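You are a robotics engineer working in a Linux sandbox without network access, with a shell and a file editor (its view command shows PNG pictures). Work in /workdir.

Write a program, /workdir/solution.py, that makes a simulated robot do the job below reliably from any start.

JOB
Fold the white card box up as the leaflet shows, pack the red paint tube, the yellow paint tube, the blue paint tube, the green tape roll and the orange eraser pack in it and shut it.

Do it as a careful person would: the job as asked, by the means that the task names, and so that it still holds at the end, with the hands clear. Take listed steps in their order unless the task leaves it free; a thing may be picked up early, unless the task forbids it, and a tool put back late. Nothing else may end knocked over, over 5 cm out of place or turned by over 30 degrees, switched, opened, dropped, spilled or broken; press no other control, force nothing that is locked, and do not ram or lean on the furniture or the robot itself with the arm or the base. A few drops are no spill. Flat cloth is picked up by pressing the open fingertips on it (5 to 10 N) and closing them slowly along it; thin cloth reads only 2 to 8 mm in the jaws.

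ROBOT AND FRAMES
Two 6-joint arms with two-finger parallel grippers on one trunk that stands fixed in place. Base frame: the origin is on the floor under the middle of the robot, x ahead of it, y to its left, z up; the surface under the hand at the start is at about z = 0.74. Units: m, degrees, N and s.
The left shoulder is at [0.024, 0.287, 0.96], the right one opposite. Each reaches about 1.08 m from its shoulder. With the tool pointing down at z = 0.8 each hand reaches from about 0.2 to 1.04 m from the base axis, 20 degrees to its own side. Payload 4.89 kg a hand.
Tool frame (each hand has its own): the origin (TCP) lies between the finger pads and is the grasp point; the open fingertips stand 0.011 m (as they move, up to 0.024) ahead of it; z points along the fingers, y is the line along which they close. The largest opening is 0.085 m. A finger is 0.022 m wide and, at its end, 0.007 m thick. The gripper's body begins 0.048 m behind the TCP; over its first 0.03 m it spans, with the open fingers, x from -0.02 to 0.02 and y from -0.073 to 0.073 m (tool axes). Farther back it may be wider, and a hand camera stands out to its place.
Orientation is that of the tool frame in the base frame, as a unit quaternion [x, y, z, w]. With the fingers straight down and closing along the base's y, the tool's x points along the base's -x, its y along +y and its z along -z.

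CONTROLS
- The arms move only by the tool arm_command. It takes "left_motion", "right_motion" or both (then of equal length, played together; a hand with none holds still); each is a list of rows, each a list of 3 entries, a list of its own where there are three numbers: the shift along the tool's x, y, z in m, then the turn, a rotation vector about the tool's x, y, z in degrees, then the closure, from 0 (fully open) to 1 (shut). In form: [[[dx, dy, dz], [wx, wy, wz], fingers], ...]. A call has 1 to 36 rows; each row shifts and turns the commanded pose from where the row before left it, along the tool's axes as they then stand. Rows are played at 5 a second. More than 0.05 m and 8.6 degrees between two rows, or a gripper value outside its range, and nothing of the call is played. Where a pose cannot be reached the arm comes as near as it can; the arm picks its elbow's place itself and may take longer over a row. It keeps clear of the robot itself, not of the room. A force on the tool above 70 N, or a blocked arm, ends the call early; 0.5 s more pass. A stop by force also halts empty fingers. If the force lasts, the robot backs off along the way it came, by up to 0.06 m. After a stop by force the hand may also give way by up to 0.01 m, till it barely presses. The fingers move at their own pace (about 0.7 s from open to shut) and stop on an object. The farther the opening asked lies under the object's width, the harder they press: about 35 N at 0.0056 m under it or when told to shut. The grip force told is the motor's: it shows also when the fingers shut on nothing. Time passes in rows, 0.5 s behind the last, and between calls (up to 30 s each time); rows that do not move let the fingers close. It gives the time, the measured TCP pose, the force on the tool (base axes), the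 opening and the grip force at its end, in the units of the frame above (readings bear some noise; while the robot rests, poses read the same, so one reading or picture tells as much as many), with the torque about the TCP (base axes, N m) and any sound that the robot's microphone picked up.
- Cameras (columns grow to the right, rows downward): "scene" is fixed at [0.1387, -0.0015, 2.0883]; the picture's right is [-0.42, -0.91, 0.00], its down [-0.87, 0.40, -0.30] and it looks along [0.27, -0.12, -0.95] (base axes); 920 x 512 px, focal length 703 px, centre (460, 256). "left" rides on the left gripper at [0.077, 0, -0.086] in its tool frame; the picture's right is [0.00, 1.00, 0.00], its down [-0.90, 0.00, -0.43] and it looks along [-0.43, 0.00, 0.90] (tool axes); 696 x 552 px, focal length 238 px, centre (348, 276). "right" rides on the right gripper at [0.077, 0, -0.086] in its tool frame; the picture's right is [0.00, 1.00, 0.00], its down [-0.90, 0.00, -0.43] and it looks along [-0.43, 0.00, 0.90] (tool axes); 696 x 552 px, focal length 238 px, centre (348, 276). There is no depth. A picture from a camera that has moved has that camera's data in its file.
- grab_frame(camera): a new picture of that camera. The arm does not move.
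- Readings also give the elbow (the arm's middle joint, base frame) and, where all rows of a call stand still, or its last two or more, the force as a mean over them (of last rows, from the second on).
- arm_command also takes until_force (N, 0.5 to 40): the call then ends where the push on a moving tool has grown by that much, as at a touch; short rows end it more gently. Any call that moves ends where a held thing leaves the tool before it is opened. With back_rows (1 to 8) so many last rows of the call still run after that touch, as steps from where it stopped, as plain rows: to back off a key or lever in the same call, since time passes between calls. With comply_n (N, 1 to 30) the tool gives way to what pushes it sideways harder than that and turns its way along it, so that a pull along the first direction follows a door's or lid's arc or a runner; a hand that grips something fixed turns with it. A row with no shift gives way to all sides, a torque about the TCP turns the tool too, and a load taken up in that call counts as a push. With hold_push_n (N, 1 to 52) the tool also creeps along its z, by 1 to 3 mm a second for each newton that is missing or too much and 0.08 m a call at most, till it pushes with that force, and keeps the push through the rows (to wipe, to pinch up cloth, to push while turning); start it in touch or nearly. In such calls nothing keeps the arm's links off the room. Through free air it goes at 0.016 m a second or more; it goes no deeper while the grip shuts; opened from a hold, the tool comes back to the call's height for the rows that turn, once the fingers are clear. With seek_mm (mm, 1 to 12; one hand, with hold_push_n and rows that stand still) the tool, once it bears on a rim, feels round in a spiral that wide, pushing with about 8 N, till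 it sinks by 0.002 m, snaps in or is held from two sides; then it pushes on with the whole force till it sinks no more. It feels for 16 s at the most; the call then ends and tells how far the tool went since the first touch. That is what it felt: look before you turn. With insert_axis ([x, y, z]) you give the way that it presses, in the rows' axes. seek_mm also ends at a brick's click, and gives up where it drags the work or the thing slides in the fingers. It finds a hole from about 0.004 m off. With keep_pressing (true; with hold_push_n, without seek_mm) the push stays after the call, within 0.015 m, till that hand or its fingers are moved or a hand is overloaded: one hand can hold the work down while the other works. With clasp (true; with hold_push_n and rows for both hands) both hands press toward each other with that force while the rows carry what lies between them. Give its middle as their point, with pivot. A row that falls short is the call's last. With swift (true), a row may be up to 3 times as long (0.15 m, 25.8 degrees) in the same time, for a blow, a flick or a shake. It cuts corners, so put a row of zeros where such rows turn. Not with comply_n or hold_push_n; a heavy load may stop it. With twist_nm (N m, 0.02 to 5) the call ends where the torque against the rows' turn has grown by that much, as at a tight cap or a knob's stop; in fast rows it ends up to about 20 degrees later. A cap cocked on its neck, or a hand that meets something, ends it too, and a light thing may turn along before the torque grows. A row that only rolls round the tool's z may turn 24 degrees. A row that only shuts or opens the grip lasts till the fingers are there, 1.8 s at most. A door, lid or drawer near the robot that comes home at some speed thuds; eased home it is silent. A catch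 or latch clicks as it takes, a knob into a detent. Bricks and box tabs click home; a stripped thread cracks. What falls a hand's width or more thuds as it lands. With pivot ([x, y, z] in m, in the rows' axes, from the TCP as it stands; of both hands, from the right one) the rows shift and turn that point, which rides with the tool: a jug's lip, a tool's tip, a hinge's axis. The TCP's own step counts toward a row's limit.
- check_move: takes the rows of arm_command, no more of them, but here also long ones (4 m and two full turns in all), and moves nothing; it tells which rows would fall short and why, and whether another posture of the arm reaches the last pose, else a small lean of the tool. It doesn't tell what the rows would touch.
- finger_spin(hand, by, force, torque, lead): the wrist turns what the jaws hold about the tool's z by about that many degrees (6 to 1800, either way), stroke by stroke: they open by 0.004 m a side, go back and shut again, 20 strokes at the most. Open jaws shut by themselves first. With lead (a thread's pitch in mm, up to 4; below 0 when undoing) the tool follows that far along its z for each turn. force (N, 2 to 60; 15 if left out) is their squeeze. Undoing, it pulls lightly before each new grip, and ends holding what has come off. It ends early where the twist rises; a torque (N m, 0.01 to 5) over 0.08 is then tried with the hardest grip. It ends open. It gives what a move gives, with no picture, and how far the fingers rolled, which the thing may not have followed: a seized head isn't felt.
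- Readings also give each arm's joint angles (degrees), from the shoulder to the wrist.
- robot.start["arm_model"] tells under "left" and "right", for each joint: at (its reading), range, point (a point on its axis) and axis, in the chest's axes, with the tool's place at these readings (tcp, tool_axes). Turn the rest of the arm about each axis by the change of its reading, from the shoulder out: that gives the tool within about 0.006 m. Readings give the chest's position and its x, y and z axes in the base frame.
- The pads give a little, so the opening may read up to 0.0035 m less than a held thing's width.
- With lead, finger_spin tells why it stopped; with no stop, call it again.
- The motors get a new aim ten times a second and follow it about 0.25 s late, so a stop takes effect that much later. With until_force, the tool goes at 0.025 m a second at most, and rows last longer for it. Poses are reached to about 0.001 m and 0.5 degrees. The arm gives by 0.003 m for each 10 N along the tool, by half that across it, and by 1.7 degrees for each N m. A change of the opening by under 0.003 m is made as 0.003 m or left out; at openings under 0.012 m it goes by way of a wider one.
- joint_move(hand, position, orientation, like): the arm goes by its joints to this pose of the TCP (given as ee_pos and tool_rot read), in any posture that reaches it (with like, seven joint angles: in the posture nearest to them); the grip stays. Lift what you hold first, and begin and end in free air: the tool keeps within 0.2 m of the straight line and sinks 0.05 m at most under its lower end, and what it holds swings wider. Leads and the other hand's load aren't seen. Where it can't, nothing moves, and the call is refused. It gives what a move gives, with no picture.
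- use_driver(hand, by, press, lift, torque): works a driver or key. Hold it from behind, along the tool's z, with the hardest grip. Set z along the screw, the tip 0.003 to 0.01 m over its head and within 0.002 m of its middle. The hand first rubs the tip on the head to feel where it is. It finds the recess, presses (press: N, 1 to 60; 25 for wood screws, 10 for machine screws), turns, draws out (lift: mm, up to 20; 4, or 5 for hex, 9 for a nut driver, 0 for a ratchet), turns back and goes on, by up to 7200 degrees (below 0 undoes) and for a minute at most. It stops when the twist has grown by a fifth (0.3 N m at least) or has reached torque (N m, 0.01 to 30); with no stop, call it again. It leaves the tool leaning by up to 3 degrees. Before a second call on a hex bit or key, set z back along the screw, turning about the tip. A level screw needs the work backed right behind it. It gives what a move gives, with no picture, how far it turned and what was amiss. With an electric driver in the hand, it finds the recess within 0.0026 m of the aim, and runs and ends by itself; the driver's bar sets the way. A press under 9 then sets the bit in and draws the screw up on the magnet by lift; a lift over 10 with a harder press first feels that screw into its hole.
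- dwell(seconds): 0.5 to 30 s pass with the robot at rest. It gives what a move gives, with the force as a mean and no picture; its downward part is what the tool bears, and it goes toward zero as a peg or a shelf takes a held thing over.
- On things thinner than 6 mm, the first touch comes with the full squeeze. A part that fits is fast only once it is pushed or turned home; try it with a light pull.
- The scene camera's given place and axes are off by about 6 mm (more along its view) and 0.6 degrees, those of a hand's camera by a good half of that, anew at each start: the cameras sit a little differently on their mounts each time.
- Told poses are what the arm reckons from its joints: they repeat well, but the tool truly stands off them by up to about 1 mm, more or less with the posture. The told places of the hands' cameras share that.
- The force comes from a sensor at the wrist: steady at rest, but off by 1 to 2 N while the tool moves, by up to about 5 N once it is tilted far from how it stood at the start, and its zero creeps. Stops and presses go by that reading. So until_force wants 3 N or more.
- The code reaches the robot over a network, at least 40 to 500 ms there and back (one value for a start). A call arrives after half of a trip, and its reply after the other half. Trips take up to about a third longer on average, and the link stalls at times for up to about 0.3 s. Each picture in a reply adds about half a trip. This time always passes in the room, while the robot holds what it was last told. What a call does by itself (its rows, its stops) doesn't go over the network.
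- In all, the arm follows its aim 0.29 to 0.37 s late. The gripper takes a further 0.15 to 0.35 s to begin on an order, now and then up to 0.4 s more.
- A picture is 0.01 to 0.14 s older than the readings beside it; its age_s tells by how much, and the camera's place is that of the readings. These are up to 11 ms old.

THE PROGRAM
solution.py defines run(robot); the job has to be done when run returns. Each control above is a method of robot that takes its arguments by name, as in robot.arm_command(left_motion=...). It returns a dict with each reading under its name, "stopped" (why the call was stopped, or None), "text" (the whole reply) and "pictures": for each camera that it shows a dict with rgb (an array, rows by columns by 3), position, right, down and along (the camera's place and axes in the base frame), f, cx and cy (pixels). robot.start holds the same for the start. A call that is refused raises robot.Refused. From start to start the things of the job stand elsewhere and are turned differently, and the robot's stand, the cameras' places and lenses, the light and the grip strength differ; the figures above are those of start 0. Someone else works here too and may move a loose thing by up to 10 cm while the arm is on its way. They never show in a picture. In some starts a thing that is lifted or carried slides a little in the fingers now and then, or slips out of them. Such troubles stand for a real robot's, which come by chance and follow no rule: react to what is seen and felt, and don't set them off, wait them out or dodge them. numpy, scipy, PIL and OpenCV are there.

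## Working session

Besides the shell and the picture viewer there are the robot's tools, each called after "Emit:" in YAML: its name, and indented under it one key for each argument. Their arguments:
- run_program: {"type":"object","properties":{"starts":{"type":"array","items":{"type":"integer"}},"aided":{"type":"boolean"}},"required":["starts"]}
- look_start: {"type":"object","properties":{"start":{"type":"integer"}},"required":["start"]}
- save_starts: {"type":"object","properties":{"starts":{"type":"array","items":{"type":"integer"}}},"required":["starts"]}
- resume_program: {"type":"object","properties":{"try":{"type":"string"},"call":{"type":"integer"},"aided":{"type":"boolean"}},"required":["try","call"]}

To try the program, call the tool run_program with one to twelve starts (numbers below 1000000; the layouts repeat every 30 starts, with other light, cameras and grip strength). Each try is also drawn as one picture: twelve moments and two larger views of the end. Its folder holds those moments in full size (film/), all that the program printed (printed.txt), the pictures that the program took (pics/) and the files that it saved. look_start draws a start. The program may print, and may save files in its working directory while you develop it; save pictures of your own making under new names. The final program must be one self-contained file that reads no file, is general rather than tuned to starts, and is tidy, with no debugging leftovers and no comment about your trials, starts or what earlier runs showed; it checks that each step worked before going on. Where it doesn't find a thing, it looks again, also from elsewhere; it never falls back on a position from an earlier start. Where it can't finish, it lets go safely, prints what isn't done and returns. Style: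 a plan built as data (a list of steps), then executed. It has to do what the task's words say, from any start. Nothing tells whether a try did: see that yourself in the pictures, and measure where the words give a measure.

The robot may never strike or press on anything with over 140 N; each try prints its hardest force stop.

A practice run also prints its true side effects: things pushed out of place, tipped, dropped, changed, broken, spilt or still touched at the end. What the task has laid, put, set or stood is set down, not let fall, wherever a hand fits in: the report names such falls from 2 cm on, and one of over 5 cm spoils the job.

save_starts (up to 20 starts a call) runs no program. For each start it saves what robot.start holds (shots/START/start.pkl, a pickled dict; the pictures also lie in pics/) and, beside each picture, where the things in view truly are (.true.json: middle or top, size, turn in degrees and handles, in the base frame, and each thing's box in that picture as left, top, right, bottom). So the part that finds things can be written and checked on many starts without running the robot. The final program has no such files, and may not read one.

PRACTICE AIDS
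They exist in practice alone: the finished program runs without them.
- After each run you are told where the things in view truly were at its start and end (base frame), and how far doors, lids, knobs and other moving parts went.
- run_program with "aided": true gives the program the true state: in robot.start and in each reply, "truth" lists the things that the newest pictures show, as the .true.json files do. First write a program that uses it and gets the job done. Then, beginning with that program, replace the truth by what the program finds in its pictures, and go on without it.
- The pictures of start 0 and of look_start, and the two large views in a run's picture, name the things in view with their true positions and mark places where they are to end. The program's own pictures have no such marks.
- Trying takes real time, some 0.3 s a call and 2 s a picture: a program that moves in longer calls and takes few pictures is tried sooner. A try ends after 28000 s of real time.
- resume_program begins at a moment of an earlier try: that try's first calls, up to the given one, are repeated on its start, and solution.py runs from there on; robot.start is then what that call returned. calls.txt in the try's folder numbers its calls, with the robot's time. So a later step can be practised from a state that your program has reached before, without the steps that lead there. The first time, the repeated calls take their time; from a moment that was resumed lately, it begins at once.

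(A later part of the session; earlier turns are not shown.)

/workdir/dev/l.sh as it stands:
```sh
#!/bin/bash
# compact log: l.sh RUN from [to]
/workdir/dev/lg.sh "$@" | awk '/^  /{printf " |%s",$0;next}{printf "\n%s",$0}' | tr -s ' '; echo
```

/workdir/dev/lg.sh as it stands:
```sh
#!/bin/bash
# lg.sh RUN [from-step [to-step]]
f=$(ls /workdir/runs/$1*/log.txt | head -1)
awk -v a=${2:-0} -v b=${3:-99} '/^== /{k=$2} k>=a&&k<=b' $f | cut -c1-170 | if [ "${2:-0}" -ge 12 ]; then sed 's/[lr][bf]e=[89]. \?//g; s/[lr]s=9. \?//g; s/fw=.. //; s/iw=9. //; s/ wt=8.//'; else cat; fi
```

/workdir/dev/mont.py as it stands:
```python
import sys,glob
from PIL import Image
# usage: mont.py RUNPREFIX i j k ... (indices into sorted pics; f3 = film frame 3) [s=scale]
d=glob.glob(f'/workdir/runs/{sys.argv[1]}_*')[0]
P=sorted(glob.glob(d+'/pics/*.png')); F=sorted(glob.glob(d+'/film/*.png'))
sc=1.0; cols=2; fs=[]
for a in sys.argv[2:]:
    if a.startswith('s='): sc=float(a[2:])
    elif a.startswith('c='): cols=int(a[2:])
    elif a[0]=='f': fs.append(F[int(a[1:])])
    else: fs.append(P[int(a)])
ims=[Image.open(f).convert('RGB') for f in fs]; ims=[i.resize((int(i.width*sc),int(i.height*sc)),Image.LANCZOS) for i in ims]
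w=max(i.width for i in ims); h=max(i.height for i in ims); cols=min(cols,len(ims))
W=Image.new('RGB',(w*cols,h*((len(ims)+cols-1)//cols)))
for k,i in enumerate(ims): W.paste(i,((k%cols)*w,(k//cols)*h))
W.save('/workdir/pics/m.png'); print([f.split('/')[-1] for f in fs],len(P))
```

Emit:
run_program:
  starts: [8,0,21,10,13,16]
  aided: true

```text
start 8: the program ran to its end; ended at 366 s after 201 calls; force stops 0; side effects: none; picture: runs/060_start8/film.png
truly, at the start (base frame, m): white card box middle [0.532, -0.016, 0.741], turned -93.0 degrees; red paint tube middle [0.536, 0.268, 0.75], turned 150.0 degrees; white card box inside top [0.533, -0.016, 0.743], turned -93.0 degrees; yellow paint tube middle [0.399, 0.303, 0.75], turned -117.0 degrees; blue paint tube middle [0.766, 0.25, 0.75], turned 175.0 degrees; green tape roll middle [0.626, -0.249, 0.749], turned -163.0 degrees; orange eraser pack middle [0.704, -0.205, 0.749], turned 163.0 degrees; brass post bar middle [0.642, 0.412, 0.778], turned -90.0 degrees; leather washer middle [0.585, 0.412, 0.758], turned 90.0 degrees; white card box right lid wing middle [0.707, -0.134, 0.741], turned to 0.0 degrees (shut 90.0, open 0.0); white card box right back ear middle [0.617, -0.14, 0.741], turned to 0.0 degrees (shut 90.0, open 0.0); leather washer middle [0.535, 0.412, 0.758], turned 90.0 degrees; fittings board middle [0.545, 0.412, 0.749], turned -90.0 degrees; white card box left back ear middle [0.629, 0.098, 0.741], turned to 0.0 degrees (shut 90.0, open 0.0); brass thumb nut middle [0.485, 0.412, 0.754], turned 90.0 degrees; white card box left side middle [0.538, 0.103, 0.741], turned to 0.0 degrees (shut 90.0, open 0.0)
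truly, at the end (base frame, m): white card box middle [0.544, -0.017, 0.742], turned -80.0 degrees; red paint tube middle [0.536, 0.268, 0.75], turned 150.0 degrees; white card box inside top [0.545, -0.017, 0.743], turned -80.0 degrees; yellow paint tube middle [0.399, 0.303, 0.75], turned -117.0 degrees; blue paint tube middle [0.766, 0.25, 0.75], turned 175.0 degrees; green tape roll middle [0.628, -0.292, 0.749], turned -168.0 degrees; orange eraser pack middle [0.721, -0.293, 0.749], turned 162.0 degrees; white card box left back ear middle [0.594, 0.067, 0.767], turned to 93.8 degrees (shut 90.0, open 0.0); white card box left side middle [0.527, 0.081, 0.764], turned to 82.8 degrees (shut 90.0, open 0.0); white card box left front ear middle [0.467, 0.042, 0.767], turned to 89.4 degrees (shut 90.0, open 0.0); white card box inner wall middle [0.403, -0.041, 0.744], turned to -1.4 degrees (shut 90.0, open 0.0); white card box back wall middle [0.634, -0.002, 0.742], turned to 0.0 degrees (shut 90.0, open 0.0); white card box right front ear middle [0.49, -0.098, 0.767], turned to 88.8 degrees (shut 90.0, open 0.0); white card box wall top middle [0.428, -0.037, 0.742], turned to 6.5 degrees (shut 90.0, open 0.0); white card box right back ear middle [0.619, -0.079, 0.767], turned to 92.8 degrees (shut 90.0, open 0.0); white card box front wall middle [0.453, -0.032, 0.742], turned to 0.0 degrees (shut 90.0, open 0.0)
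truly, parts that move: white card box right lid wing turns from 90 (shut) to 0 (open) degrees: 0 at the start, 0 to 0 on the way, 0 at the end; white card box right back ear turns from 90 (shut) to 0 (open) degrees: 0 at the start, -69 to 159 on the way, 92.8 at the end; white card box left back ear turns from 90 (shut) to 0 (open) degrees: 0 at the start, -67.6 to 160.9 on the way, 93.8 at the end; white card box left side turns from 90 (shut) to 0 (open) degrees: 0 at the start, 0 to 157.3 on the way, 82.8 at the end; white card box right side turns from 90 (shut) to 0 (open) degrees: 0 at the start, 0 to 157.7 on the way, 83.1 at the end; white card box right front ear turns from 90 (shut) to 0 (open) degrees: -0 at the start, -69 to 152.8 on the way, 88.8 at the end; white card box front wall turns from 90 (shut) to 0 (open) degrees: -0 at the start, -0 to 8.7 on the way, 0 at the end; white card box back wall turns from 90 (shut) to 0 (open) degrees: -0 at the start, -0 to -0 on the way, 0 at the end
fold the first side's front ear in: the ear still sticks out
fold and lock the front wall: the tabs did not click into their slots
fold and lock the front wall: the box is not where it was
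fold and lock the front wall: the box is not where it was
fold and lock the front wall: the box is not where it was
Not done: fold and lock the front wall; clear the way for the lid; square the tray up; stand the back wall and the lid up; fold the lid's left wing; fold the lid's right wing; fold the lid's flap; pack the red paint tube; pack the yellow paint tube; pack the blue paint tube; pack the green tape roll; pack the orange eraser pack; check that all five things are in the box; shut the lid; take the hands away

start 0: the program ran to its end; ended at 329 s after 183 calls; force stops 0; side effects: none; picture: runs/060_start0/film.png
truly, at the start (base frame, m): white card box middle [0.572, -0.122, 0.741], turned 109.0 degrees; red paint tube middle [0.416, 0.236, 0.75], turned -162.0 degrees; white card box inside top [0.571, -0.122, 0.743], turned 109.0 degrees; yellow paint tube middle [0.447, 0.063, 0.75], turned 28.0 degrees; blue paint tube middle [0.575, 0.137, 0.75], turned -98.0 degrees; green tape roll middle [0.605, -0.315, 0.749], turned -80.0 degrees; orange eraser pack middle [0.457, -0.37, 0.749], turned 137.0 degrees; leather washer middle [0.535, 0.312, 0.758], turned 90.0 degrees; brass post bar middle [0.592, 0.312, 0.778], turned -90.0 degrees; leather washer middle [0.485, 0.312, 0.758], turned 90.0 degrees; white card box right front ear middle [0.622, 0.022, 0.741], turned to -0.0 degrees (shut 90.0, open 0.0); white card box right side middle [0.533, -0.009, 0.741], turned to 0.0 degrees (shut 90.0, open 0.0); fittings board middle [0.495, 0.312, 0.749], turned -90.0 degrees; brass thumb nut middle [0.435, 0.312, 0.754], turned 90.0 degrees; brass thumb nut middle [0.385, 0.312, 0.754], turned 90.0 degrees; white card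 box right back ear middle [0.447, -0.04, 0.741], turned to 0.0 degrees (shut 90.0, open 0.0)
truly, at the end (base frame, m): white card box middle [0.571, -0.269, 0.742], turned 109.0 degrees; white card box inside top [0.569, -0.27, 0.743], turned 109.0 degrees; yellow paint tube middle [0.447, 0.063, 0.75], turned 28.0 degrees; blue paint tube middle [0.575, 0.137, 0.75], turned -98.0 degrees; green tape roll middle [0.803, -0.148, 0.749], turned -80.0 degrees; orange eraser pack middle [0.479, -0.467, 0.749], turned 173.0 degrees; white card box left back ear middle [0.534, -0.36, 0.767], turned to 92.8 degrees (shut 90.0, open 0.0); white card box left side middle [0.603, -0.363, 0.764], turned to 83.3 degrees (shut 90.0, open 0.0); white card box left front ear middle [0.656, -0.315, 0.767], turned to 89.6 degrees (shut 90.0, open 0.0); white card box back wall middle [0.484, -0.3, 0.741], turned to -0.0 degrees (shut 90.0, open 0.0); white card box right front ear middle [0.609, -0.181, 0.767], turned to 89.8 degrees (shut 90.0, open 0.0); white card box inner wall middle [0.706, -0.222, 0.742], turned to 0.0 degrees (shut 90.0, open 0.0); white card box wall top middle [0.682, -0.231, 0.742], turned to 0.0 degrees (shut 90.0, open 0.0); white card box right back ear middle [0.486, -0.221, 0.767], turned to 94.3 degrees (shut 90.0, open 0.0); white card box front wall middle [0.657, -0.239, 0.742], turned to 0.0 degrees (shut 90.0, open 0.0); white card box right side middle [0.538, -0.176, 0.764], turned to 83.2 degrees (shut 90.0, open 0.0)
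truly, parts that move: white card box right front ear turns from 90 (shut) to 0 (open) degrees: -0 at the start, -67.4 to 153.8 on the way, 89.8 at the end; white card box right side turns from 90 (shut) to 0 (open) degrees: 0 at the start, 0 to 157.2 on the way, 83.2 at the end; white card box right back ear turns from 90 (shut) to 0 (open) degrees: 0 at the start, -67.4 to 161.2 on the way, 94.3 at the end; white card box left side turns from 90 (shut) to 0 (open) degrees: 0 at the start, 0 to 157.5 on the way, 83.3 at the end; white card box left back ear turns from 90 (shut) to 0 (open) degrees: 0 at the start, -68.2 to 158.8 on the way, 92.8 at the end; white card box back wall turns from 90 (shut) to 0 (open) degrees: -0 at the start, -0 to -0 on the way, -0 at the end; white card box front wall turns from 90 (shut) to 0 (open) degrees: -0 at the start, -0 to -0 on the way, 0 at the end; white card box wall top turns from 90 (shut) to 0 (open) degrees: -0 at the start, -0 to -0 on the way, 0 at the end
fold and lock the front wall: a move was stopped: out of reach
fold and lock the front wall: the box is not where it was
fold and lock the front wall: the box is not where it was
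fold and lock the front wall: the box is not where it was
Not done: fold and lock the front wall; clear the way for the lid; square the tray up; stand the back wall and the lid up; fold the lid's left wing; fold the lid's right wing; fold the lid's flap; pack the red paint tube; pack the yellow paint tube; pack the blue paint tube; pack the green tape roll; pack the orange eraser pack; check that all five things are in the box; shut the lid; take the hands away

start 21: the program ran to its end; ended at 470 s after 226 calls; force stops 0; side effects: none; picture: runs/060_start21/film.png
truly, at the start (base frame, m): white card box middle [0.641, 0.149, 0.741], turned 18.0 degrees; red paint tube middle [0.343, 0.23, 0.75], turned -96.0 degrees; white card box inside top [0.64, 0.151, 0.743], turned 18.0 degrees; yellow paint tube middle [0.403, 0.101, 0.75], turned -122.0 degrees; blue paint tube middle [0.391, 0.323, 0.75], turned 158.0 degrees; green tape roll middle [0.375, -0.126, 0.749], turned -55.0 degrees; orange eraser pack middle [0.477, -0.071, 0.749], turned -170.0 degrees; brass post bar middle [0.592, 0.462, 0.778], turned -90.0 degrees; leather washer middle [0.535, 0.462, 0.758], turned 90.0 degrees; leather washer middle [0.485, 0.462, 0.758], turned 90.0 degrees; fittings board middle [0.495, 0.462, 0.749], turned -90.0 degrees; red journal section middle [0.549, 0.605, 0.756], turned -90.0 degrees; brass thumb nut middle [0.435, 0.462, 0.754], turned 90.0 degrees; white card box lid flap middle [0.562, 0.397, 0.742], turned to 0.0 degrees (shut 90.0, open 0.0); pink journal section middle [0.637, 0.605, 0.756], turned -90.0 degrees; purple journal section middle [0.461, 0.605, 0.756], turned -90.0 degrees
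truly, at the end (base frame, m): white card box middle [0.566, 0.131, 0.742], turned 17.0 degrees; red paint tube middle [0.343, 0.23, 0.75], turned -96.0 degrees; white card box inside top [0.565, 0.132, 0.743], turned 17.0 degrees; yellow paint tube middle [0.778, 0.369, 0.75], turned -124.0 degrees; blue paint tube middle [0.358, 0.382, 0.75], turned 158.0 degrees; green tape roll middle [0.378, -0.268, 0.749], turned -52.0 degrees; orange eraser pack middle [0.451, -0.269, 0.749], turned -170.0 degrees; white card box right side middle [0.66, 0.16, 0.764], turned to 83.5 degrees (shut 90.0, open 0.0); white card box right back ear middle [0.618, 0.213, 0.767], turned to 94.4 degrees (shut 90.0, open 0.0); white card box right front ear middle [0.652, 0.089, 0.767], turned to 90.8 degrees (shut 90.0, open 0.0); white card box inner wall middle [0.607, -0.006, 0.744], turned to -1.4 degrees (shut 90.0, open 0.0); white card box back wall middle [0.539, 0.218, 0.741], turned to -0.0 degrees (shut 90.0, open 0.0); white card box left front ear middle [0.518, 0.046, 0.767], turned to 86.8 degrees (shut 90.0, open 0.0); white card box wall top middle [0.6, 0.018, 0.742], turned to 6.9 degrees (shut 90.0, open 0.0); white card box left back ear middle [0.476, 0.17, 0.767], turned to 93.4 degrees (shut 90.0, open 0.0); white card box front wall middle [0.592, 0.043, 0.742], turned to 0.0 degrees (shut 90.0, open 0.0)
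truly, parts that move: white card box lid flap turns from 90 (shut) to 0 (open) degrees: 0 at the start, 0 to 0 on the way, 0 at the end; white card box lid turns from 90 (shut) to 0 (open) degrees: -0 at the start, -0 to -0 on the way, 0 at the end; white card box back wall turns from 90 (shut) to 0 (open) degrees: 0 at the start, 0 to 0 on the way, -0 at the end; white card box left lid wing turns from 90 (shut) to 0 (open) degrees: 0 at the start, 0 to 0 on the way, 0 at the end; white card box left back ear turns from 90 (shut) to 0 (open) degrees: 0 at the start, -69.6 to 159 on the way, 93.4 at the end; white card box right lid wing turns from 90 (shut) to 0 (open) degrees: 0 at the start, 0 to 0 on the way, 0 at the end; white card box front wall turns from 90 (shut) to 0 (open) degrees: -0 at the start, -0 to 9.3 on the way, 0 at the end; white card box wall top turns from 90 (shut) to 0 (open) degrees: -0 at the start, -0 to 21.3 on the way, 6.9 at the end
fold and lock the front wall: the tabs did not click into their slots
fold and lock the front wall: the box is not where it was
fold and lock the front wall: the box is not where it was
fold and lock the front wall: the box is not where it was
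Not done: fold and lock the front wall; clear the way for the lid; square the tray up; stand the back wall and the lid up; fold the lid's left wing; fold the lid's right wing; fold the lid's flap; pack the red paint tube; pack the yellow paint tube; pack the blue paint tube; pack the green tape roll; pack the orange eraser pack; check that all five things are in the box; shut the lid; take the hands away

start 10: the program ran to its end; ended at 198 s after 125 calls; force stops 0; side effects: none; picture: runs/060_start10/film.png
truly, at the start (base frame, m): white card box middle [0.57, 0.14, 0.741], turned -77.0 degrees; red paint tube middle [0.661, 0.314, 0.75], turned -67.0 degrees; white card box inside top [0.572, 0.14, 0.743], turned -77.0 degrees; yellow paint tube middle [0.528, 0.367, 0.75], turned -122.0 degrees; blue paint tube middle [0.759, 0.457, 0.75], turned -88.0 degrees; green tape roll middle [0.634, -0.09, 0.749], turned -26.0 degrees; orange eraser pack middle [0.503, -0.092, 0.749], turned 97.0 degrees; leather washer middle [0.635, 0.512, 0.758], turned 90.0 degrees; leather washer middle [0.585, 0.512, 0.758], turned 90.0 degrees; brass post bar middle [0.692, 0.512, 0.778], turned -90.0 degrees; fittings board middle [0.595, 0.512, 0.749], turned -90.0 degrees; brass thumb nut middle [0.535, 0.512, 0.754], turned 90.0 degrees; white card box right front ear middle [0.504, 0.004, 0.741], turned to -0.0 degrees (shut 90.0, open 0.0); white card box right side middle [0.596, 0.024, 0.741], turned to 0.0 degrees (shut 90.0, open 0.0); brass thumb nut middle [0.485, 0.512, 0.754], turned 90.0 degrees; red journal section middle [0.649, 0.655, 0.756], turned -90.0 degrees
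truly, at the end (base frame, m): white card box middle [0.573, 0.144, 0.742], turned -78.0 degrees; red paint tube middle [0.653, 0.366, 0.75], turned -63.0 degrees; white card box inside top [0.575, 0.144, 0.743], turned -78.0 degrees; yellow paint tube middle [0.529, 0.379, 0.75], turned -122.0 degrees; blue paint tube middle [0.759, 0.457, 0.75], turned -88.0 degrees; green tape roll middle [0.456, 0.42, 0.749], turned -16.0 degrees; orange eraser pack middle [0.446, 0.303, 0.749], turned 98.0 degrees; white card box left front ear middle [0.457, 0.241, 0.742], turned to 0.0 degrees (shut 90.0, open 0.0); white card box left side middle [0.549, 0.26, 0.742], turned to 0.0 degrees (shut 90.0, open 0.0); white card box front wall middle [0.484, 0.125, 0.742], turned to 0.0 degrees (shut 90.0, open 0.0); white card box wall top middle [0.458, 0.119, 0.742], turned to 0.0 degrees (shut 90.0, open 0.0); white card box inner wall middle [0.433, 0.114, 0.742], turned to -0.0 degrees (shut 90.0, open 0.0); white card box left back ear middle [0.638, 0.279, 0.742], turned to 0.0 degrees (shut 90.0, open 0.0); brass thumb nut middle [0.485, 0.512, 0.754], turned 90.0 degrees; brass thumb nut middle [0.535, 0.512, 0.754], turned 90.0 degrees; leather washer middle [0.585, 0.512, 0.758], turned 90.0 degrees
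truly, parts that move: white card box right front ear turns from 90 (shut) to 0 (open) degrees: -0 at the start, -0 to -0 on the way, 0 at the end; white card box right side turns from 90 (shut) to 0 (open) degrees: 0 at the start, 0 to 0 on the way, -0 at the end; white card box left side turns from 90 (shut) to 0 (open) degrees: 0 at the start, 0 to 0 on the way, 0 at the end; white card box left back ear turns from 90 (shut) to 0 (open) degrees: 0 at the start, 0 to 0 on the way, 0 at the end; white card box left front ear turns from 90 (shut) to 0 (open) degrees: -0 at the start, -0 to -0 on the way, 0 at the end; white card box back wall turns from 90 (shut) to 0 (open) degrees: -0 at the start, -0 to -0 on the way, -0 at the end; white card box left lid wing turns from 90 (shut) to 0 (open) degrees: -0 at the start, -0 to -0 on the way, -0 at the end; white card box front wall turns from 90 (shut) to 0 (open) degrees: -0 at the start, -0 to -0 on the way, 0 at the end
clear the way for folding: the green tape roll slipped out
clear the way for folding: the orange eraser pack slipped out
clear the way for folding: a move was stopped: out of reach
clear the way for folding: a move was stopped: out of reach
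Not done: clear the way for folding; stand the first side up; make room for the other folds; stand the second side up; fold the second side's back ear in; fold the second side's front ear in; fold the first side's back ear in; fold the first side's front ear in; fold and lock the front wall; clear the way for the lid; square the tray up; stand the back wall and the lid up; fold the lid's left wing; fold the lid's right wing; fold the lid's flap; pack the red paint tube; pack the yellow paint tube; pack the blue paint tube; pack the green tape roll; pack the orange eraser pack; check that all five things are in the box; shut the lid; take the hands away

start 13: the program ran to its end; ended at 418 s after 211 calls; force stops 0; side effects: none; picture: runs/060_start13/film.png
truly, at the start (base frame, m): white card box middle [0.511, -0.004, 0.741], turned -94.0 degrees; red paint tube middle [0.638, 0.181, 0.75], turned 157.0 degrees; white card box inside top [0.512, -0.004, 0.743], turned -94.0 degrees; yellow paint tube middle [0.404, 0.292, 0.75], turned 119.0 degrees; blue paint tube middle [0.637, 0.34, 0.75], turned -8.0 degrees; green tape roll middle [0.477, -0.246, 0.749], turned 87.0 degrees; orange eraser pack middle [0.399, -0.174, 0.749], turned -151.0 degrees; brass post bar middle [0.642, 0.462, 0.778], turned -90.0 degrees; leather washer middle [0.585, 0.462, 0.758], turned 90.0 degrees; leather washer middle [0.535, 0.462, 0.758], turned 90.0 degrees; white card box right back ear middle [0.593, -0.13, 0.741], turned to 0.0 degrees (shut 90.0, open 0.0); white card box right lid wing middle [0.683, -0.127, 0.741], turned to 0.0 degrees (shut 90.0, open 0.0); fittings board middle [0.545, 0.462, 0.749], turned -90.0 degrees; brass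 thumb nut middle [0.485, 0.462, 0.754], turned 90.0 degrees; white card box right side middle [0.502, -0.123, 0.741], turned to 0.0 degrees (shut 90.0, open 0.0); white card box left back ear middle [0.611, 0.107, 0.741], turned to 0.0 degrees (shut 90.0, open 0.0)
truly, at the end (base frame, m): white card box middle [0.547, -0.004, 0.742], turned -106.0 degrees; red paint tube middle [0.638, 0.181, 0.75], turned 157.0 degrees; white card box inside top [0.548, -0.005, 0.743], turned -106.0 degrees; yellow paint tube middle [0.404, 0.292, 0.75], turned 119.0 degrees; blue paint tube middle [0.637, 0.34, 0.75], turned -8.0 degrees; green tape roll middle [0.51, 0.235, 0.749], turned 87.0 degrees; orange eraser pack middle [0.749, 0.194, 0.749], turned -150.0 degrees; white card box right back ear middle [0.588, -0.093, 0.767], turned to 93.5 degrees (shut 90.0, open 0.0); white card box right side middle [0.519, -0.1, 0.764], turned to 82.6 degrees (shut 90.0, open 0.0); white card box right front ear middle [0.464, -0.055, 0.767], turned to 89.5 degrees (shut 90.0, open 0.0); white card box inner wall middle [0.409, 0.035, 0.745], turned to -1.4 degrees (shut 90.0, open 0.0); white card box left front ear middle [0.502, 0.082, 0.767], turned to 88.6 degrees (shut 90.0, open 0.0); white card box wall top middle [0.433, 0.028, 0.742], turned to 8.7 degrees (shut 90.0, open 0.0); white card box back wall middle [0.635, -0.03, 0.742], turned to 0.0 degrees (shut 90.0, open 0.0); white card box left back ear middle [0.629, 0.049, 0.767], turned to 93.5 degrees (shut 90.0, open 0.0); white card box front wall middle [0.458, 0.021, 0.742], turned to 0.0 degrees (shut 90.0, open 0.0)
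truly, parts that move: white card box right back ear turns from 90 (shut) to 0 (open) degrees: 0 at the start, -58.8 to 159.9 on the way, 93.5 at the end; white card box right lid wing turns from 90 (shut) to 0 (open) degrees: 0 at the start, 0 to 0 on the way, 0 at the end; white card box right side turns from 90 (shut) to 0 (open) degrees: 0 at the start, 0 to 154.6 on the way, 82.6 at the end; white card box left back ear turns from 90 (shut) to 0 (open) degrees: 0 at the start, -66.7 to 160.6 on the way, 93.5 at the end; white card box right front ear turns from 90 (shut) to 0 (open) degrees: -0 at the start, -58.8 to 153 on the way, 89.5 at the end; white card box left side turns from 90 (shut) to 0 (open) degrees: 0 at the start, 0 to 157 on the way, 83.3 at the end; white card box front wall turns from 90 (shut) to 0 (open) degrees: -0 at the start, -0 to 7.7 on the way, 0 at the end; white card box back wall turns from 90 (shut) to 0 (open) degrees: -0 at the start, -0 to -0 on the way, 0 at the end
fold the second side's front ear in: the ear still sticks out
fold and lock the front wall: the tabs did not click into their slots
fold and lock the front wall: the box is not where it was
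fold and lock the front wall: the box is not where it was
fold and lock the front wall: the box is not where it was
Not done: fold and lock the front wall; clear the way for the lid; square the tray up; stand the back wall and the lid up; fold the lid's left wing; fold the lid's right wing; fold the lid's flap; pack the red paint tube; pack the yellow paint tube; pack the blue paint tube; pack the green tape roll; pack the orange eraser pack; check that all five things are in the box; shut the lid; take the hands away

start 16: the program ran to its end; ended at 333 s after 184 calls; force stops 0; side effects: none; picture: runs/060_start16/film.png
truly, at the start (base frame, m): white card box middle [0.634, -0.046, 0.741], turned -93.0 degrees; red paint tube middle [0.549, 0.343, 0.75], turned -160.0 degrees; white card box inside top [0.635, -0.046, 0.743], turned -93.0 degrees; yellow paint tube middle [0.885, 0.196, 0.75], turned -75.0 degrees; blue paint tube middle [0.661, 0.305, 0.75], turned 25.0 degrees; green tape roll middle [0.517, -0.244, 0.749], turned 149.0 degrees; orange eraser pack middle [0.614, -0.27, 0.749], turned -161.0 degrees; leather washer middle [0.635, 0.412, 0.758], turned 90.0 degrees; brass thumb nut middle [0.585, 0.412, 0.754], turned 90.0 degrees; leather washer middle [0.685, 0.412, 0.758], turned 90.0 degrees; fittings board middle [0.645, 0.412, 0.749], turned -90.0 degrees; brass thumb nut middle [0.535, 0.412, 0.754], turned 90.0 degrees; brass post bar middle [0.742, 0.412, 0.778], turned -90.0 degrees; white card box right back ear middle [0.719, -0.169, 0.741], turned to 0.0 degrees (shut 90.0, open 0.0); white card box right side middle [0.628, -0.165, 0.741], turned to 0.0 degrees (shut 90.0, open 0.0); purple journal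 section middle [0.611, 0.555, 0.756], turned -90.0 degrees
truly, at the end (base frame, m): white card box middle [0.643, -0.047, 0.742], turned -105.0 degrees; red paint tube middle [0.549, 0.343, 0.75], turned -160.0 degrees; white card box inside top [0.645, -0.047, 0.743], turned -105.0 degrees; yellow paint tube middle [0.885, 0.196, 0.75], turned -75.0 degrees; blue paint tube middle [0.661, 0.305, 0.75], turned 25.0 degrees; green tape roll middle [0.517, -0.292, 0.749], turned 148.0 degrees; orange eraser pack middle [0.614, -0.27, 0.749], turned -161.0 degrees; white card box right back ear middle [0.686, -0.135, 0.767], turned to 93.6 degrees (shut 90.0, open 0.0); white card box right side middle [0.618, -0.143, 0.764], turned to 82.9 degrees (shut 90.0, open 0.0); white card box right front ear middle [0.562, -0.099, 0.767], turned to 90.3 degrees (shut 90.0, open 0.0); white card box inner wall middle [0.505, -0.011, 0.745], turned to -1.4 degrees (shut 90.0, open 0.0); white card box back wall middle [0.732, -0.07, 0.742], turned to 0.0 degrees (shut 90.0, open 0.0); white card box left front ear middle [0.597, 0.038, 0.767], turned to 89.5 degrees (shut 90.0, open 0.0); white card box wall top middle [0.529, -0.017, 0.742], turned to 7.9 degrees (shut 90.0, open 0.0); white card box left back ear middle [0.723, 0.009, 0.767], turned to 94.4 degrees (shut 90.0, open 0.0); white card box front wall middle [0.554, -0.024, 0.742], turned to 0.0 degrees (shut 90.0, open 0.0)
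truly, parts that move: white card box right back ear turns from 90 (shut) to 0 (open) degrees: 0 at the start, -64.1 to 160.3 on the way, 93.6 at the end; white card box right side turns from 90 (shut) to 0 (open) degrees: 0 at the start, 0 to 156.2 on the way, 82.9 at the end; white card box right front ear turns from 90 (shut) to 0 (open) degrees: -0 at the start, -64.2 to 154.4 on the way, 90.3 at the end; white card box front wall turns from 90 (shut) to 0 (open) degrees: -0 at the start, -0 to 7.4 on the way, 0 at the end; white card box wall top turns from 90 (shut) to 0 (open) degrees: -0 at the start, -0 to 25.1 on the way, 7.9 at the end; white card box back wall turns from 90 (shut) to 0 (open) degrees: -0 at the start, -0 to -0 on the way, 0 at the end; white card box left side turns from 90 (shut) to 0 (open) degrees: 0 at the start, 0 to 156.9 on the way, 83.3 at the end; white card box inner wall turns from 90 (shut) to 0 (open) degrees: 0 at the start, -1.4 to 14.6 on the way, -1.4 at the end
fold the second side's front ear in: the ear still sticks out
fold and lock the front wall: the tabs did not click into their slots
fold and lock the front wall: the box is not where it was
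fold and lock the front wall: the box is not where it was
fold and lock the front wall: the box is not where it was
Not done: fold and lock the front wall; clear the way for the lid; square the tray up; stand the back wall and the lid up; fold the lid's left wing; fold the lid's right wing; fold the lid's flap; pack the red paint tube; pack the yellow paint tube; pack the blue paint tube; pack the green tape roll; pack the orange eraser pack; check that all five things are in the box; shut the lid; take the hands away
```

```bash
cd /workdir
dev/l.sh 060_start8 11 11 | cut -c1-200 | sed 's/[lr][bf]e=[89]. \?//g; s/[lr]s=8. \?//g'; echo; ls runs | grep -E "04[4-7]"; dev/l.sh 046 11 11 | cut -c1-200 | sed 's/[lr][bf]e=[89]. \?//g; s/[lr]s=8. \?//g' | head -14
```

```text
== 11 fold and lock the front wall @call 155 t=288
[159] sight n59/63 eig15 bare0.00 bloat-0.78 rms0.37 | true (-0.9 0.7 -0.3) 
[162] hold left l tip(-38.5 1.0 7.1) e(1.2 3.9 11.5) F(0.1 2.6 27.1) w0.0
[164] sight n47/63 eig12 bare0.00 bloat-0.76 rms0.28 | true (-1.1 0.7 -0.3) 
[166] feel 3.5 r tip(-0.3 -173.9 0.2) e(-0.2 -2.0 0.7) F(0.4 -8.2 1.0) w0.0
[166] hinge [ 0. -67.5 1.5]
[167] first r tip(0.3 -158.4 40.6) e(0.4 -2.1 1.2) F(2.2 -9.1 2.4) w0.0 | true (-0.9 1.6 0.7) fw=9 iw=14 wt=23
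[168] lifted r tip(0.0 -119.0 71.3) e(0.2 -0.5 0.1) F(0.5 -0.8 -0.9) w0.0 | true (-0.9 1.6 0.7) iw=-1 wt=6
[169] ajar r tip(0.7 -190.2 34.9) e(0.9 0.1 0.3) F(0.6 -0.1 -0.5) w0.0 | true (-0.9 1.6 0.7) iw=-1 wt=6
[171] front up r tip(24.6 -76.9 79.4) e(0.6 0.2 -1.0) F(0.4 -0.7 -0.4) w0.0 | true (-0.9 1.6 0.7) iw=-1 wt=6
[172] rolled r tip(24.4 -39.5 56.4) e(0.6 0.4 0.4) F(0.8 -1.4 3.4) w0.0 | true (-0.9 1.6 0.7) wt=6
[173] straddled r tip(24.7 -55.3 11.2) e(0.8 0.2 -0.8) F(0.2 -0.3 0.2) w30.1 | true (-0.9 1.6 0.7) iw=-1 wt=6
[174] closing r tip(24.5 -58.1 10.4) e(0.6 -0.5 -1.6) F(0.5 0.2 0.1) w25.9 | true (-0.9 1.6 0.7) iw=-1 wt=6
[175] closing r tip(24.1 -59.7 12.4) e(0.1 -0.1 -1.1) F(0.5 0.2 -0.4) w22.0 | true (-0.9 1.6 0.7) iw=-1 wt=6
[176] closing r tip(24.5 -61.5 13.9) e(0.5 0.1 -1.6) F(0.3 0.1 -0.7) w17.8 | true (-0.9 1.6 0.7) iw=-1 wt=6
[177] closing r tip(24.9 -62.9 15.4) e(0.9 0.1 -1.5) F(0.5 0.1 -0.7) w14.7 | true (-0.9 1.6 0.7) iw=-1 wt=6
[178] closing r tip(24.4 -64.7 16.8) e(0.4 -0.2 -1.2) F(0.7 0.2 -0.4) w11.9 | true (-0.9 1.6 0.7) iw=-1 wt=6
[179] closing r tip(24.5 -65.9 17.2) e(0.6 0.0 -0.8) F(0.3 0.1 -0.5) w8.4 | true (-0.9 1.6 0.7) iw=-1 wt=6
[180] pushed r tip(24.0 -66.4 6.2) e(0.0 -0.4 -0.8) F(0.7 -0.0 0.2) w5.3 | true (-0.9 1.6 0.7) iw=-1 wt=6
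[182] pressed r tip(24.8 -65.6 39.6) e(0.8 -0.5 -1.4) F(0.4 0.2 0.1) w0.0 | true (-0.9 1.6 0.7) iw=-1 wt=6
[183] pressed r tip(24.5 -65.1 37.0) e(0.5 0.1 -1.0) F(0.6 -0.1 0.3) w0.0 | true (-0.9 1.6 0.7) iw=-1 wt=6
[184] FAILED the tabs did not click into their slots
[189] sight n32/37 eig1 bare0.00 bloat-0.27 rms0.22
[189] FAILED the box is not where it was
[194] sight n34/38 eig1 bare0.00 bloat-0.37 rms0.46
[194] FAILED the box is not where it was
[199] sight n34/38 eig1 bare0.00 bloat-0.43 rms0.44
[199] FAILED the box is not where it was

044_start8
045_start8
046_start8
047_start8

== 11 fold and lock the front wall @call 84 t=188
[88] sight left n55/59 eig15 bare0.00 bloat0.32 rms0.22 | true (0.6 -1.6 -0.4) 
[91] hold right r tip(38.1 1.0 6.8) e(-0.9 4.2 11.2) F(-0.3 2.4 27.3) w0.0
[93] sight left n42/59 eig12 bare0.00 bloat0.29 rms0.23 | true (0.7 -1.7 -0.4) 
[95] feel 3.5 l tip(0.1 -175.9 0.3) e(0.1 -3.9 0.8) F(0.3 -14.2 5.4) w0.0
[95] hinge [ 0. -69.4 1.5]
[96] first l tip(-0.5 -158.3 38.6) e(-0.5 -1.3 -0.3) F(-0.4 -6.8 2.5) w0.0 | true (0.6 -0.7 -1.4) fw=6 iw=15 wt=30
[97] (33, 85, 18) l tip(-0.5 -153.3 43.3) e(-0.4 -1.3 0.1) F(-0.4 -5.8 1.4) w0.0 | true (0.6 -0.7 -1.4) fw=9 iw=14 wt=33
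[98] (40, 84, 25) l tip(-0.3 -145.6 49.6) e(-0.4 -1.0 -0.1) F(0.2 -5.3 1.1) w0.0 | true (0.6 -0.7 -1.4) fw=14 iw=14 wt=38
[99] (50, 84, 25) l tip(-0.2 -135.3 59.7) e(-0.3 -0.8 -0.6) F(0.8 -4.5 1.0) w0.0 | true (0.6 -0.7 -1.4) fw=23 iw=12 wt=40
[100] (60, 84, 20) l tip(0.0 -123.5 69.5) e(0.1 -0.6 -0.3) F(0.8 -3.3 -0.3) w0.0 | true (0.6 -0.7 -1.4) fw=33 iw=11 wt=41
[101] ajar l tip(0.0 -191.0 34.5) e(-0.0 1.0 -0.1) F(-0.4 0.5 -0.1) w0.0 | true (0.6 -0.7 -1.4) fw=14 iw=1 wt=20
[103] front up l tip(-24.1 -78.0 80.7) e(-0.2 -0.9 0.3) F(-0.1 -2.9 2.8) w0.0 | true (0.6 -0.7 -1.4) fw=61 iw=10 wt=45
```

```bash
cd /workdir; ls runs/060_start8/film | tr '\n' ' '; sed -n '182,201p' runs/060_start8/calls.txt | tr '\n' ';'; sed -i 's#/workdir/runs/{sys.argv\[1\]}_\*#/workdir/runs/{sys.argv[1]}*#' dev/mont.py; python3 dev/mont.py 060_start8 -4 -3 -2 -1 s=0.7; dev/l.sh 060_start8 7 10 | grep -E "==|bare|FAIL" | cut -c1-150
```

```text
00_0s.png 01_19s.png 02_46s.png 03_65s.png 04_87s.png 05_106s.png 06_140s.png 07_168s.png 08_213s.png 09_250s.png 10_310s.png 11_366s.png 182 346.4 s arm_command;183 348.7 s arm_command;184 349.8 s arm_command;185 350.8 s arm_command;186 352.1 s arm_command;187 353.4 s arm_command;188 354.5 s dwell;189 354.6 s grab_frame;190 355.8 s arm_command;191 356.7 s arm_command;192 358.0 s arm_command;193 359.1 s dwell;194 359.2 s grab_frame;195 360.4 s arm_command;196 361.3 s arm_command;197 362.6 s arm_command;198 363.7 s dwell;199 363.8 s grab_frame;200 365.0 s arm_command;201 365.9 s arm_command;['198_right.png', '226_right.png', '231_right.png', '236_right.png'] 38
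== 7 fold the second side's back ear in @call 97 t=173
[105] bare 1.0 1.0 | true (-0.0 -2.2 -0.4) lbe=94 ls=83 rbe=-38 rfe=-38 rs=92
== 8 fold the second side's front ear in @call 105 t=192
[113] bare 1.0 1.0 | true (-0.0 -2.2 -0.4) lbe=94 lfe=90 ls=83 rbe=-38 rfe=-38 rs=92
== 9 fold the first side's back ear in @call 113 t=211
[117] sight n94/97 eig26 bare0.00 bloat0.11 rms0.26 | true (1.0 -0.1 -0.3) lbe=94 lfe=90 ls=83 rbe=-38 rs=92
[122] sight n96/97 eig27 bare0.00 bloat0.08 rms0.32 | true (0.7 0.0 -0.3) lbe=94 lfe=90 ls=83 rbe=-38 rs=92
[128] bare 1.0 1.0 | true (0.7 0.0 -0.3) lbe=94 lfe=90 ls=83 rbe=93 rs=84
== 10 fold the first side's front ear in @call 128 t=241
[136] bare 1.0 0.20852523 | true (-0.1 16.0 11.7) lbe=94 lfe=90 ls=83 rbe=93 rfe=58
[136] FAILED the ear still sticks out
[141] sight n92/92 eig16 bare0.00 bloat-0.66 rms0.28 | true (0.1 0.8 -0.2) lbe=94 lfe=90 ls=83 rbe=93 rfe=58 rs=91
[144] sight n97/100 eig17 bare0.00 bloat-0.79 rms0.38 | true (-0.1 0.5 -0.2) lbe=94 lfe=90 ls=83 rbe=93 rfe=58 rs=91
[149] sight n97/100 eig17 bare0.00 bloat-0.83 rms0.39 | true (-0.2 0.6 -0.2) lbe=94 lfe=90 ls=83 rbe=93 rfe=58 rs=91
[155] bare 1.0 1.0 | true (-0.2 0.6 -0.2) lbe=94 lfe=90 ls=83 rbe=93 rfe=89 rs=83
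```

View /workdir/pics/m.png

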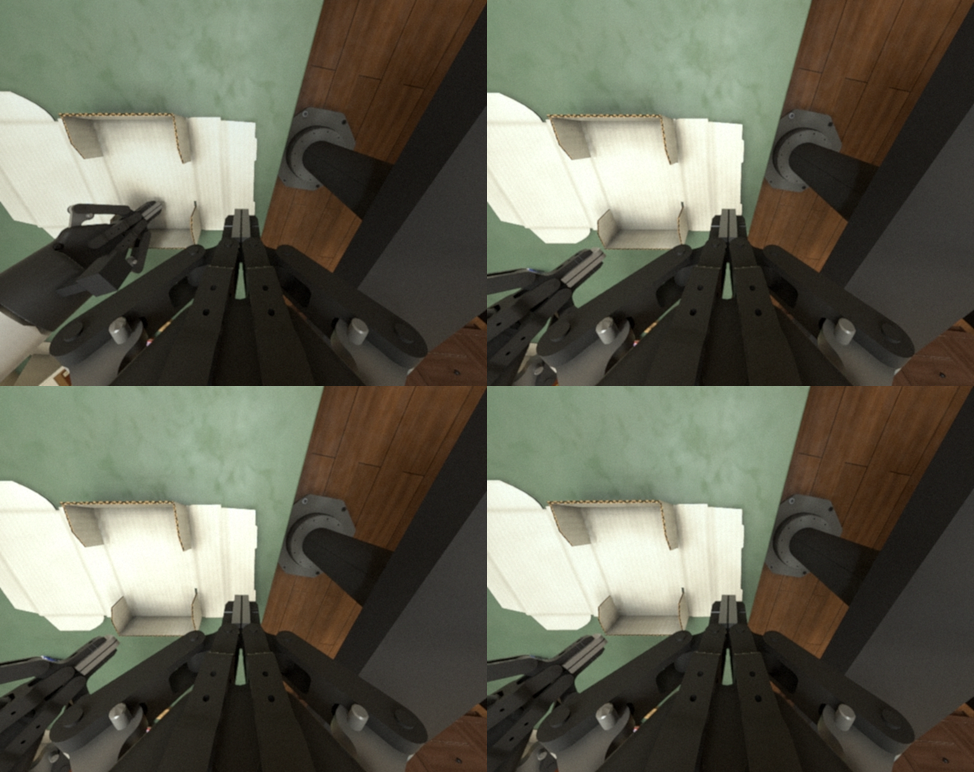

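```bash
cd /workdir; for s in 8 13 16 0 21; do echo "# $s"; dev/l.sh 060_start$s 7 10 | grep -E "hold|ear [lr]|FAIL" | cut -c1-170; done; dev/l.sh 060_start8 4 4 | cut -c1-150
```

```text
# 8
[102] ear l tip(-74.8 39.0 20.6) e(0.3 0.1 -0.1) F(0.1 0.2 0.2) w0.0 | true (-0.0 -2.2 -0.4) lbe=160 lfe=-36 ls=83 rbe=-38 rfe=-38 rs=92
[110] ear l tip(-71.4 -43.4 21.5) e(-0.4 -1.1 0.3) F(0.2 -0.8 -0.3) w0.0 | true (-0.0 -2.2 -0.4) lbe=94 lfe=153 ls=83 rbe=-38 rfe=-38 rs=92
[120] hold left l tip(-16.3 0.2 8.9) e(-1.4 2.1 11.5) F(-5.8 0.3 27.5) w0.0
[125] ear r tip(74.4 39.6 20.6) e(-0.6 0.9 -0.1) F(-0.4 0.5 0.2) w0.0 | true (0.7 0.0 -0.3) lbe=94 lfe=90 ls=83 rbe=159 rfe=-38 rs=84
[133] ear r tip(71.1 -42.6 20.7) e(-0.0 -0.1 -0.5) F(0.6 -0.9 -0.3) w0.0 | true (-0.1 17.0 11.7) lbe=94 lfe=90 ls=83 rfe=101 rs=91
[136] FAILED the ear still sticks out
[147] hold left l tip(-15.8 -2.6 8.8) e(-2.0 1.7 11.4) F(-5.0 0.8 27.6) w0.0
[152] ear r tip(71.5 -43.5 21.1) e(0.4 -1.0 -0.1) F(-0.1 -0.9 -0.5) w0.0 | true (-0.2 0.6 -0.2) lbe=94 lfe=90 ls=83 rbe=93 rfe=152 rs=83
# 13
[112] ear l tip(-74.6 38.9 20.5) e(0.4 0.3 -0.2) F(0.5 0.2 0.3) w0.0 | true (-0.3 -0.6 0.4) lbe=160 lfe=-36 ls=84 rbe=-31 rfe=-31 rs=90
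[120] ear l tip(-71.6 -41.8 20.6) e(-0.5 0.7 -0.6) F(0.2 -1.1 0.3) w0.0 | true (-0.4 14.4 -11.6) lfe=108 ls=89 rbe=-31 rfe=-31 rs=90
[123] FAILED the ear still sticks out
[134] hold right r tip(15.7 -2.8 8.8) e(0.2 0.6 11.3) F(4.2 -1.9 23.8) w0.0
[139] ear l tip(-70.8 -43.3 20.9) e(0.3 -0.8 -0.3) F(0.2 -0.9 -0.5) w0.0 | true (-1.3 -0.6 -0.4) lbe=94 lfe=151 ls=85 rbe=-31 rfe=-31 rs=90
[149] hold left l tip(-15.9 -0.5 8.6) e(-1.9 2.0 11.2) F(-2.6 -0.6 29.3) w0.0
[154] ear r tip(75.1 37.0 23.3) e(0.1 -1.8 2.6) F(0.7 1.2 0.7) w0.0 | true (0.2 -1.7 -0.5) lbe=94 lfe=89 ls=83 rbe=160 rfe=-31 rs=82
[162] ear r tip(71.5 -44.2 23.4) e(0.4 -1.7 2.2) F(-0.2 -0.1 -0.4) w0.0 | true (1.1 -1.4 -0.5) lbe=94 lfe=89 ls=83 rbe=94 rfe=153 rs=84
# 16
[85] ear l tip(-75.3 39.0 21.0) e(-0.3 0.4 0.3) F(1.1 0.6 0.4) w0.0 | true (0.7 -1.0 -0.4) lbe=162 lfe=-35 ls=82 rbe=-34 rfe=-34 rs=91
[93] ear l tip(-71.8 -43.7 21.5) e(-0.7 -1.2 0.3) F(-0.1 -0.8 -0.1) w0.0 | true (-0.0 14.9 -11.4) lfe=104 ls=90 rbe=-34 rfe=-34 rs=91
[96] FAILED the ear still sticks out
[107] hold right r tip(15.8 -2.0 8.6) e(0.6 2.4 11.2) F(3.5 0.9 25.5) w0.0
[112] ear l tip(-71.4 -42.4 20.9) e(-0.2 0.1 -0.3) F(0.9 -0.3 0.4) w0.0 | true (-0.9 -1.2 -0.0) lbe=94 lfe=153 ls=84 rbe=-34 rfe=-34 rs=91
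[122] hold left l tip(-16.1 0.2 8.4) e(-1.9 2.7 11.0) F(-2.0 1.8 23.2) w0.0
[127] ear r tip(74.6 39.3 20.9) e(-0.3 0.6 0.2) F(-0.2 -0.3 0.3) w0.0 | true (-0.7 -1.9 0.2) lbe=94 lfe=90 ls=83 rbe=160 rfe=-34 rs=83
[135] ear r tip(70.7 -42.6 21.9) e(-0.5 -0.3 0.7) F(-0.3 -0.6 -0.4) w0.0 | true (-0.7 -1.9 0.2) lbe=94 lfe=90 ls=83 rbe=94 rfe=154 rs=83
# 0
[122] ear l tip(74.9 38.6 21.2) e(-0.1 -0.0 0.5) F(-0.4 0.4 0.3) w0.0 | true (-0.2 -0.7 -0.0) lbe=-37 lfe=-37 ls=90 rbe=161 rfe=-36 rs=84
[130] ear l tip(71.1 -42.7 21.3) e(-0.1 -0.3 0.1) F(0.1 -0.6 0.1) w0.0 | true (-0.2 -0.7 -0.0) lbe=-37 lfe=-37 ls=90 rbe=94 rfe=154 rs=84
[140] hold left l tip(15.4 -0.0 8.7) e(-0.4 -0.9 11.2) F(2.2 1.4 20.8) w0.0
[145] ear r tip(-74.7 39.2 20.6) e(0.2 0.6 -0.1) F(0.8 0.2 -0.3) w0.0 | true (-1.4 -1.8 0.3) lbe=158 lfe=-37 ls=84 rbe=94 rfe=90 rs=83
[153] ear r tip(-70.7 -42.6 21.0) e(0.5 -0.1 -0.2) F(1.8 -0.1 -1.1) w0.0 | true (-1.4 -1.8 0.3) lbe=93 lfe=153 ls=85 rbe=94 rfe=90 rs=83
# 21
[146] ear l tip(74.7 39.1 20.0) e(-0.5 0.5 -0.7) F(-0.4 -0.5 0.7) w0.0 | true (-0.2 -1.7 -0.1) lbe=-38 lfe=-38 ls=89 rbe=161 rfe=-34 rs=84
[154] ear l tip(71.6 -42.6 21.3) e(0.4 -0.0 0.1) F(-0.3 -1.3 0.3) w0.0 | true (1.0 -1.1 -0.1) lbe=-38 lfe=-38 ls=89 rbe=94 rfe=155 rs=84
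[164] hold left l tip(16.6 -4.2 8.8) e(3.3 -0.5 11.5) F(0.8 -1.5 31.8) w0.0
[169] ear r tip(-74.7 39.2 20.6) e(0.3 0.5 -0.1) F(0.4 0.2 -0.6) w0.0 | true (-1.8 -0.1 -0.6) lbe=159 lfe=-38 ls=85 rbe=94 rfe=91 rs=84
[177] ear r tip(-70.3 -42.4 21.8) e(0.8 -0.0 0.6) F(-0.3 -0.5 -0.2) w0.0 | true (-1.8 -0.1 -0.6) lbe=93 lfe=148 ls=84 rbe=94 rfe=91 rs=84

== 4 stand the first side up @call 62 t=96
[65] sight n138/137 eig53 bare0.00 bloat-0.22 rms0.25 | true (-0.3 0.4 -0.0) 
[68] hold left l tip(-17.4 1.1 8.6) e(-3.8 2.5 11.2) F(-4.9 -0.8 32.0) w0.0
[70] sight n138/137 eig53 bare0.00 bloat-0.20 rms0.25 | true (0.5 0.2 -0.0) 
[72] feel 3.5 r tip(152.4 0.6 0.1) e(3.1 0.6 0.6) F(12.1 0.3 2.6) w0.0
[72] hinge [96.1 -0. 1.5]
[73] first r tip(147.4 0.5 17.0) e(5.3 0.6 0.6) F(20.2 -0.5 3.2) w0.0 | true (-0.5 0.2 -0.0) rs=24
[75] second r tip(137.3 -0.6 24.7) e(0.7 -0.7 -0.9) F(3.4 0.9 -2.6) w0.0 | true (-0.5 0.2 -0.0) rs=45
[77] over r tip(71.3 0.0 17.4) e(0.9 -0.2 2.4) F(6.3 0.1 5.8) w0.0 | true (-0.5 0.2 -0.0) rbe=-69 rfe=-69 rs=158
[79] resistance 7.8 | true (-0.5 0.2 -0.0) rbe=-38 rfe=-38 rs=92
```

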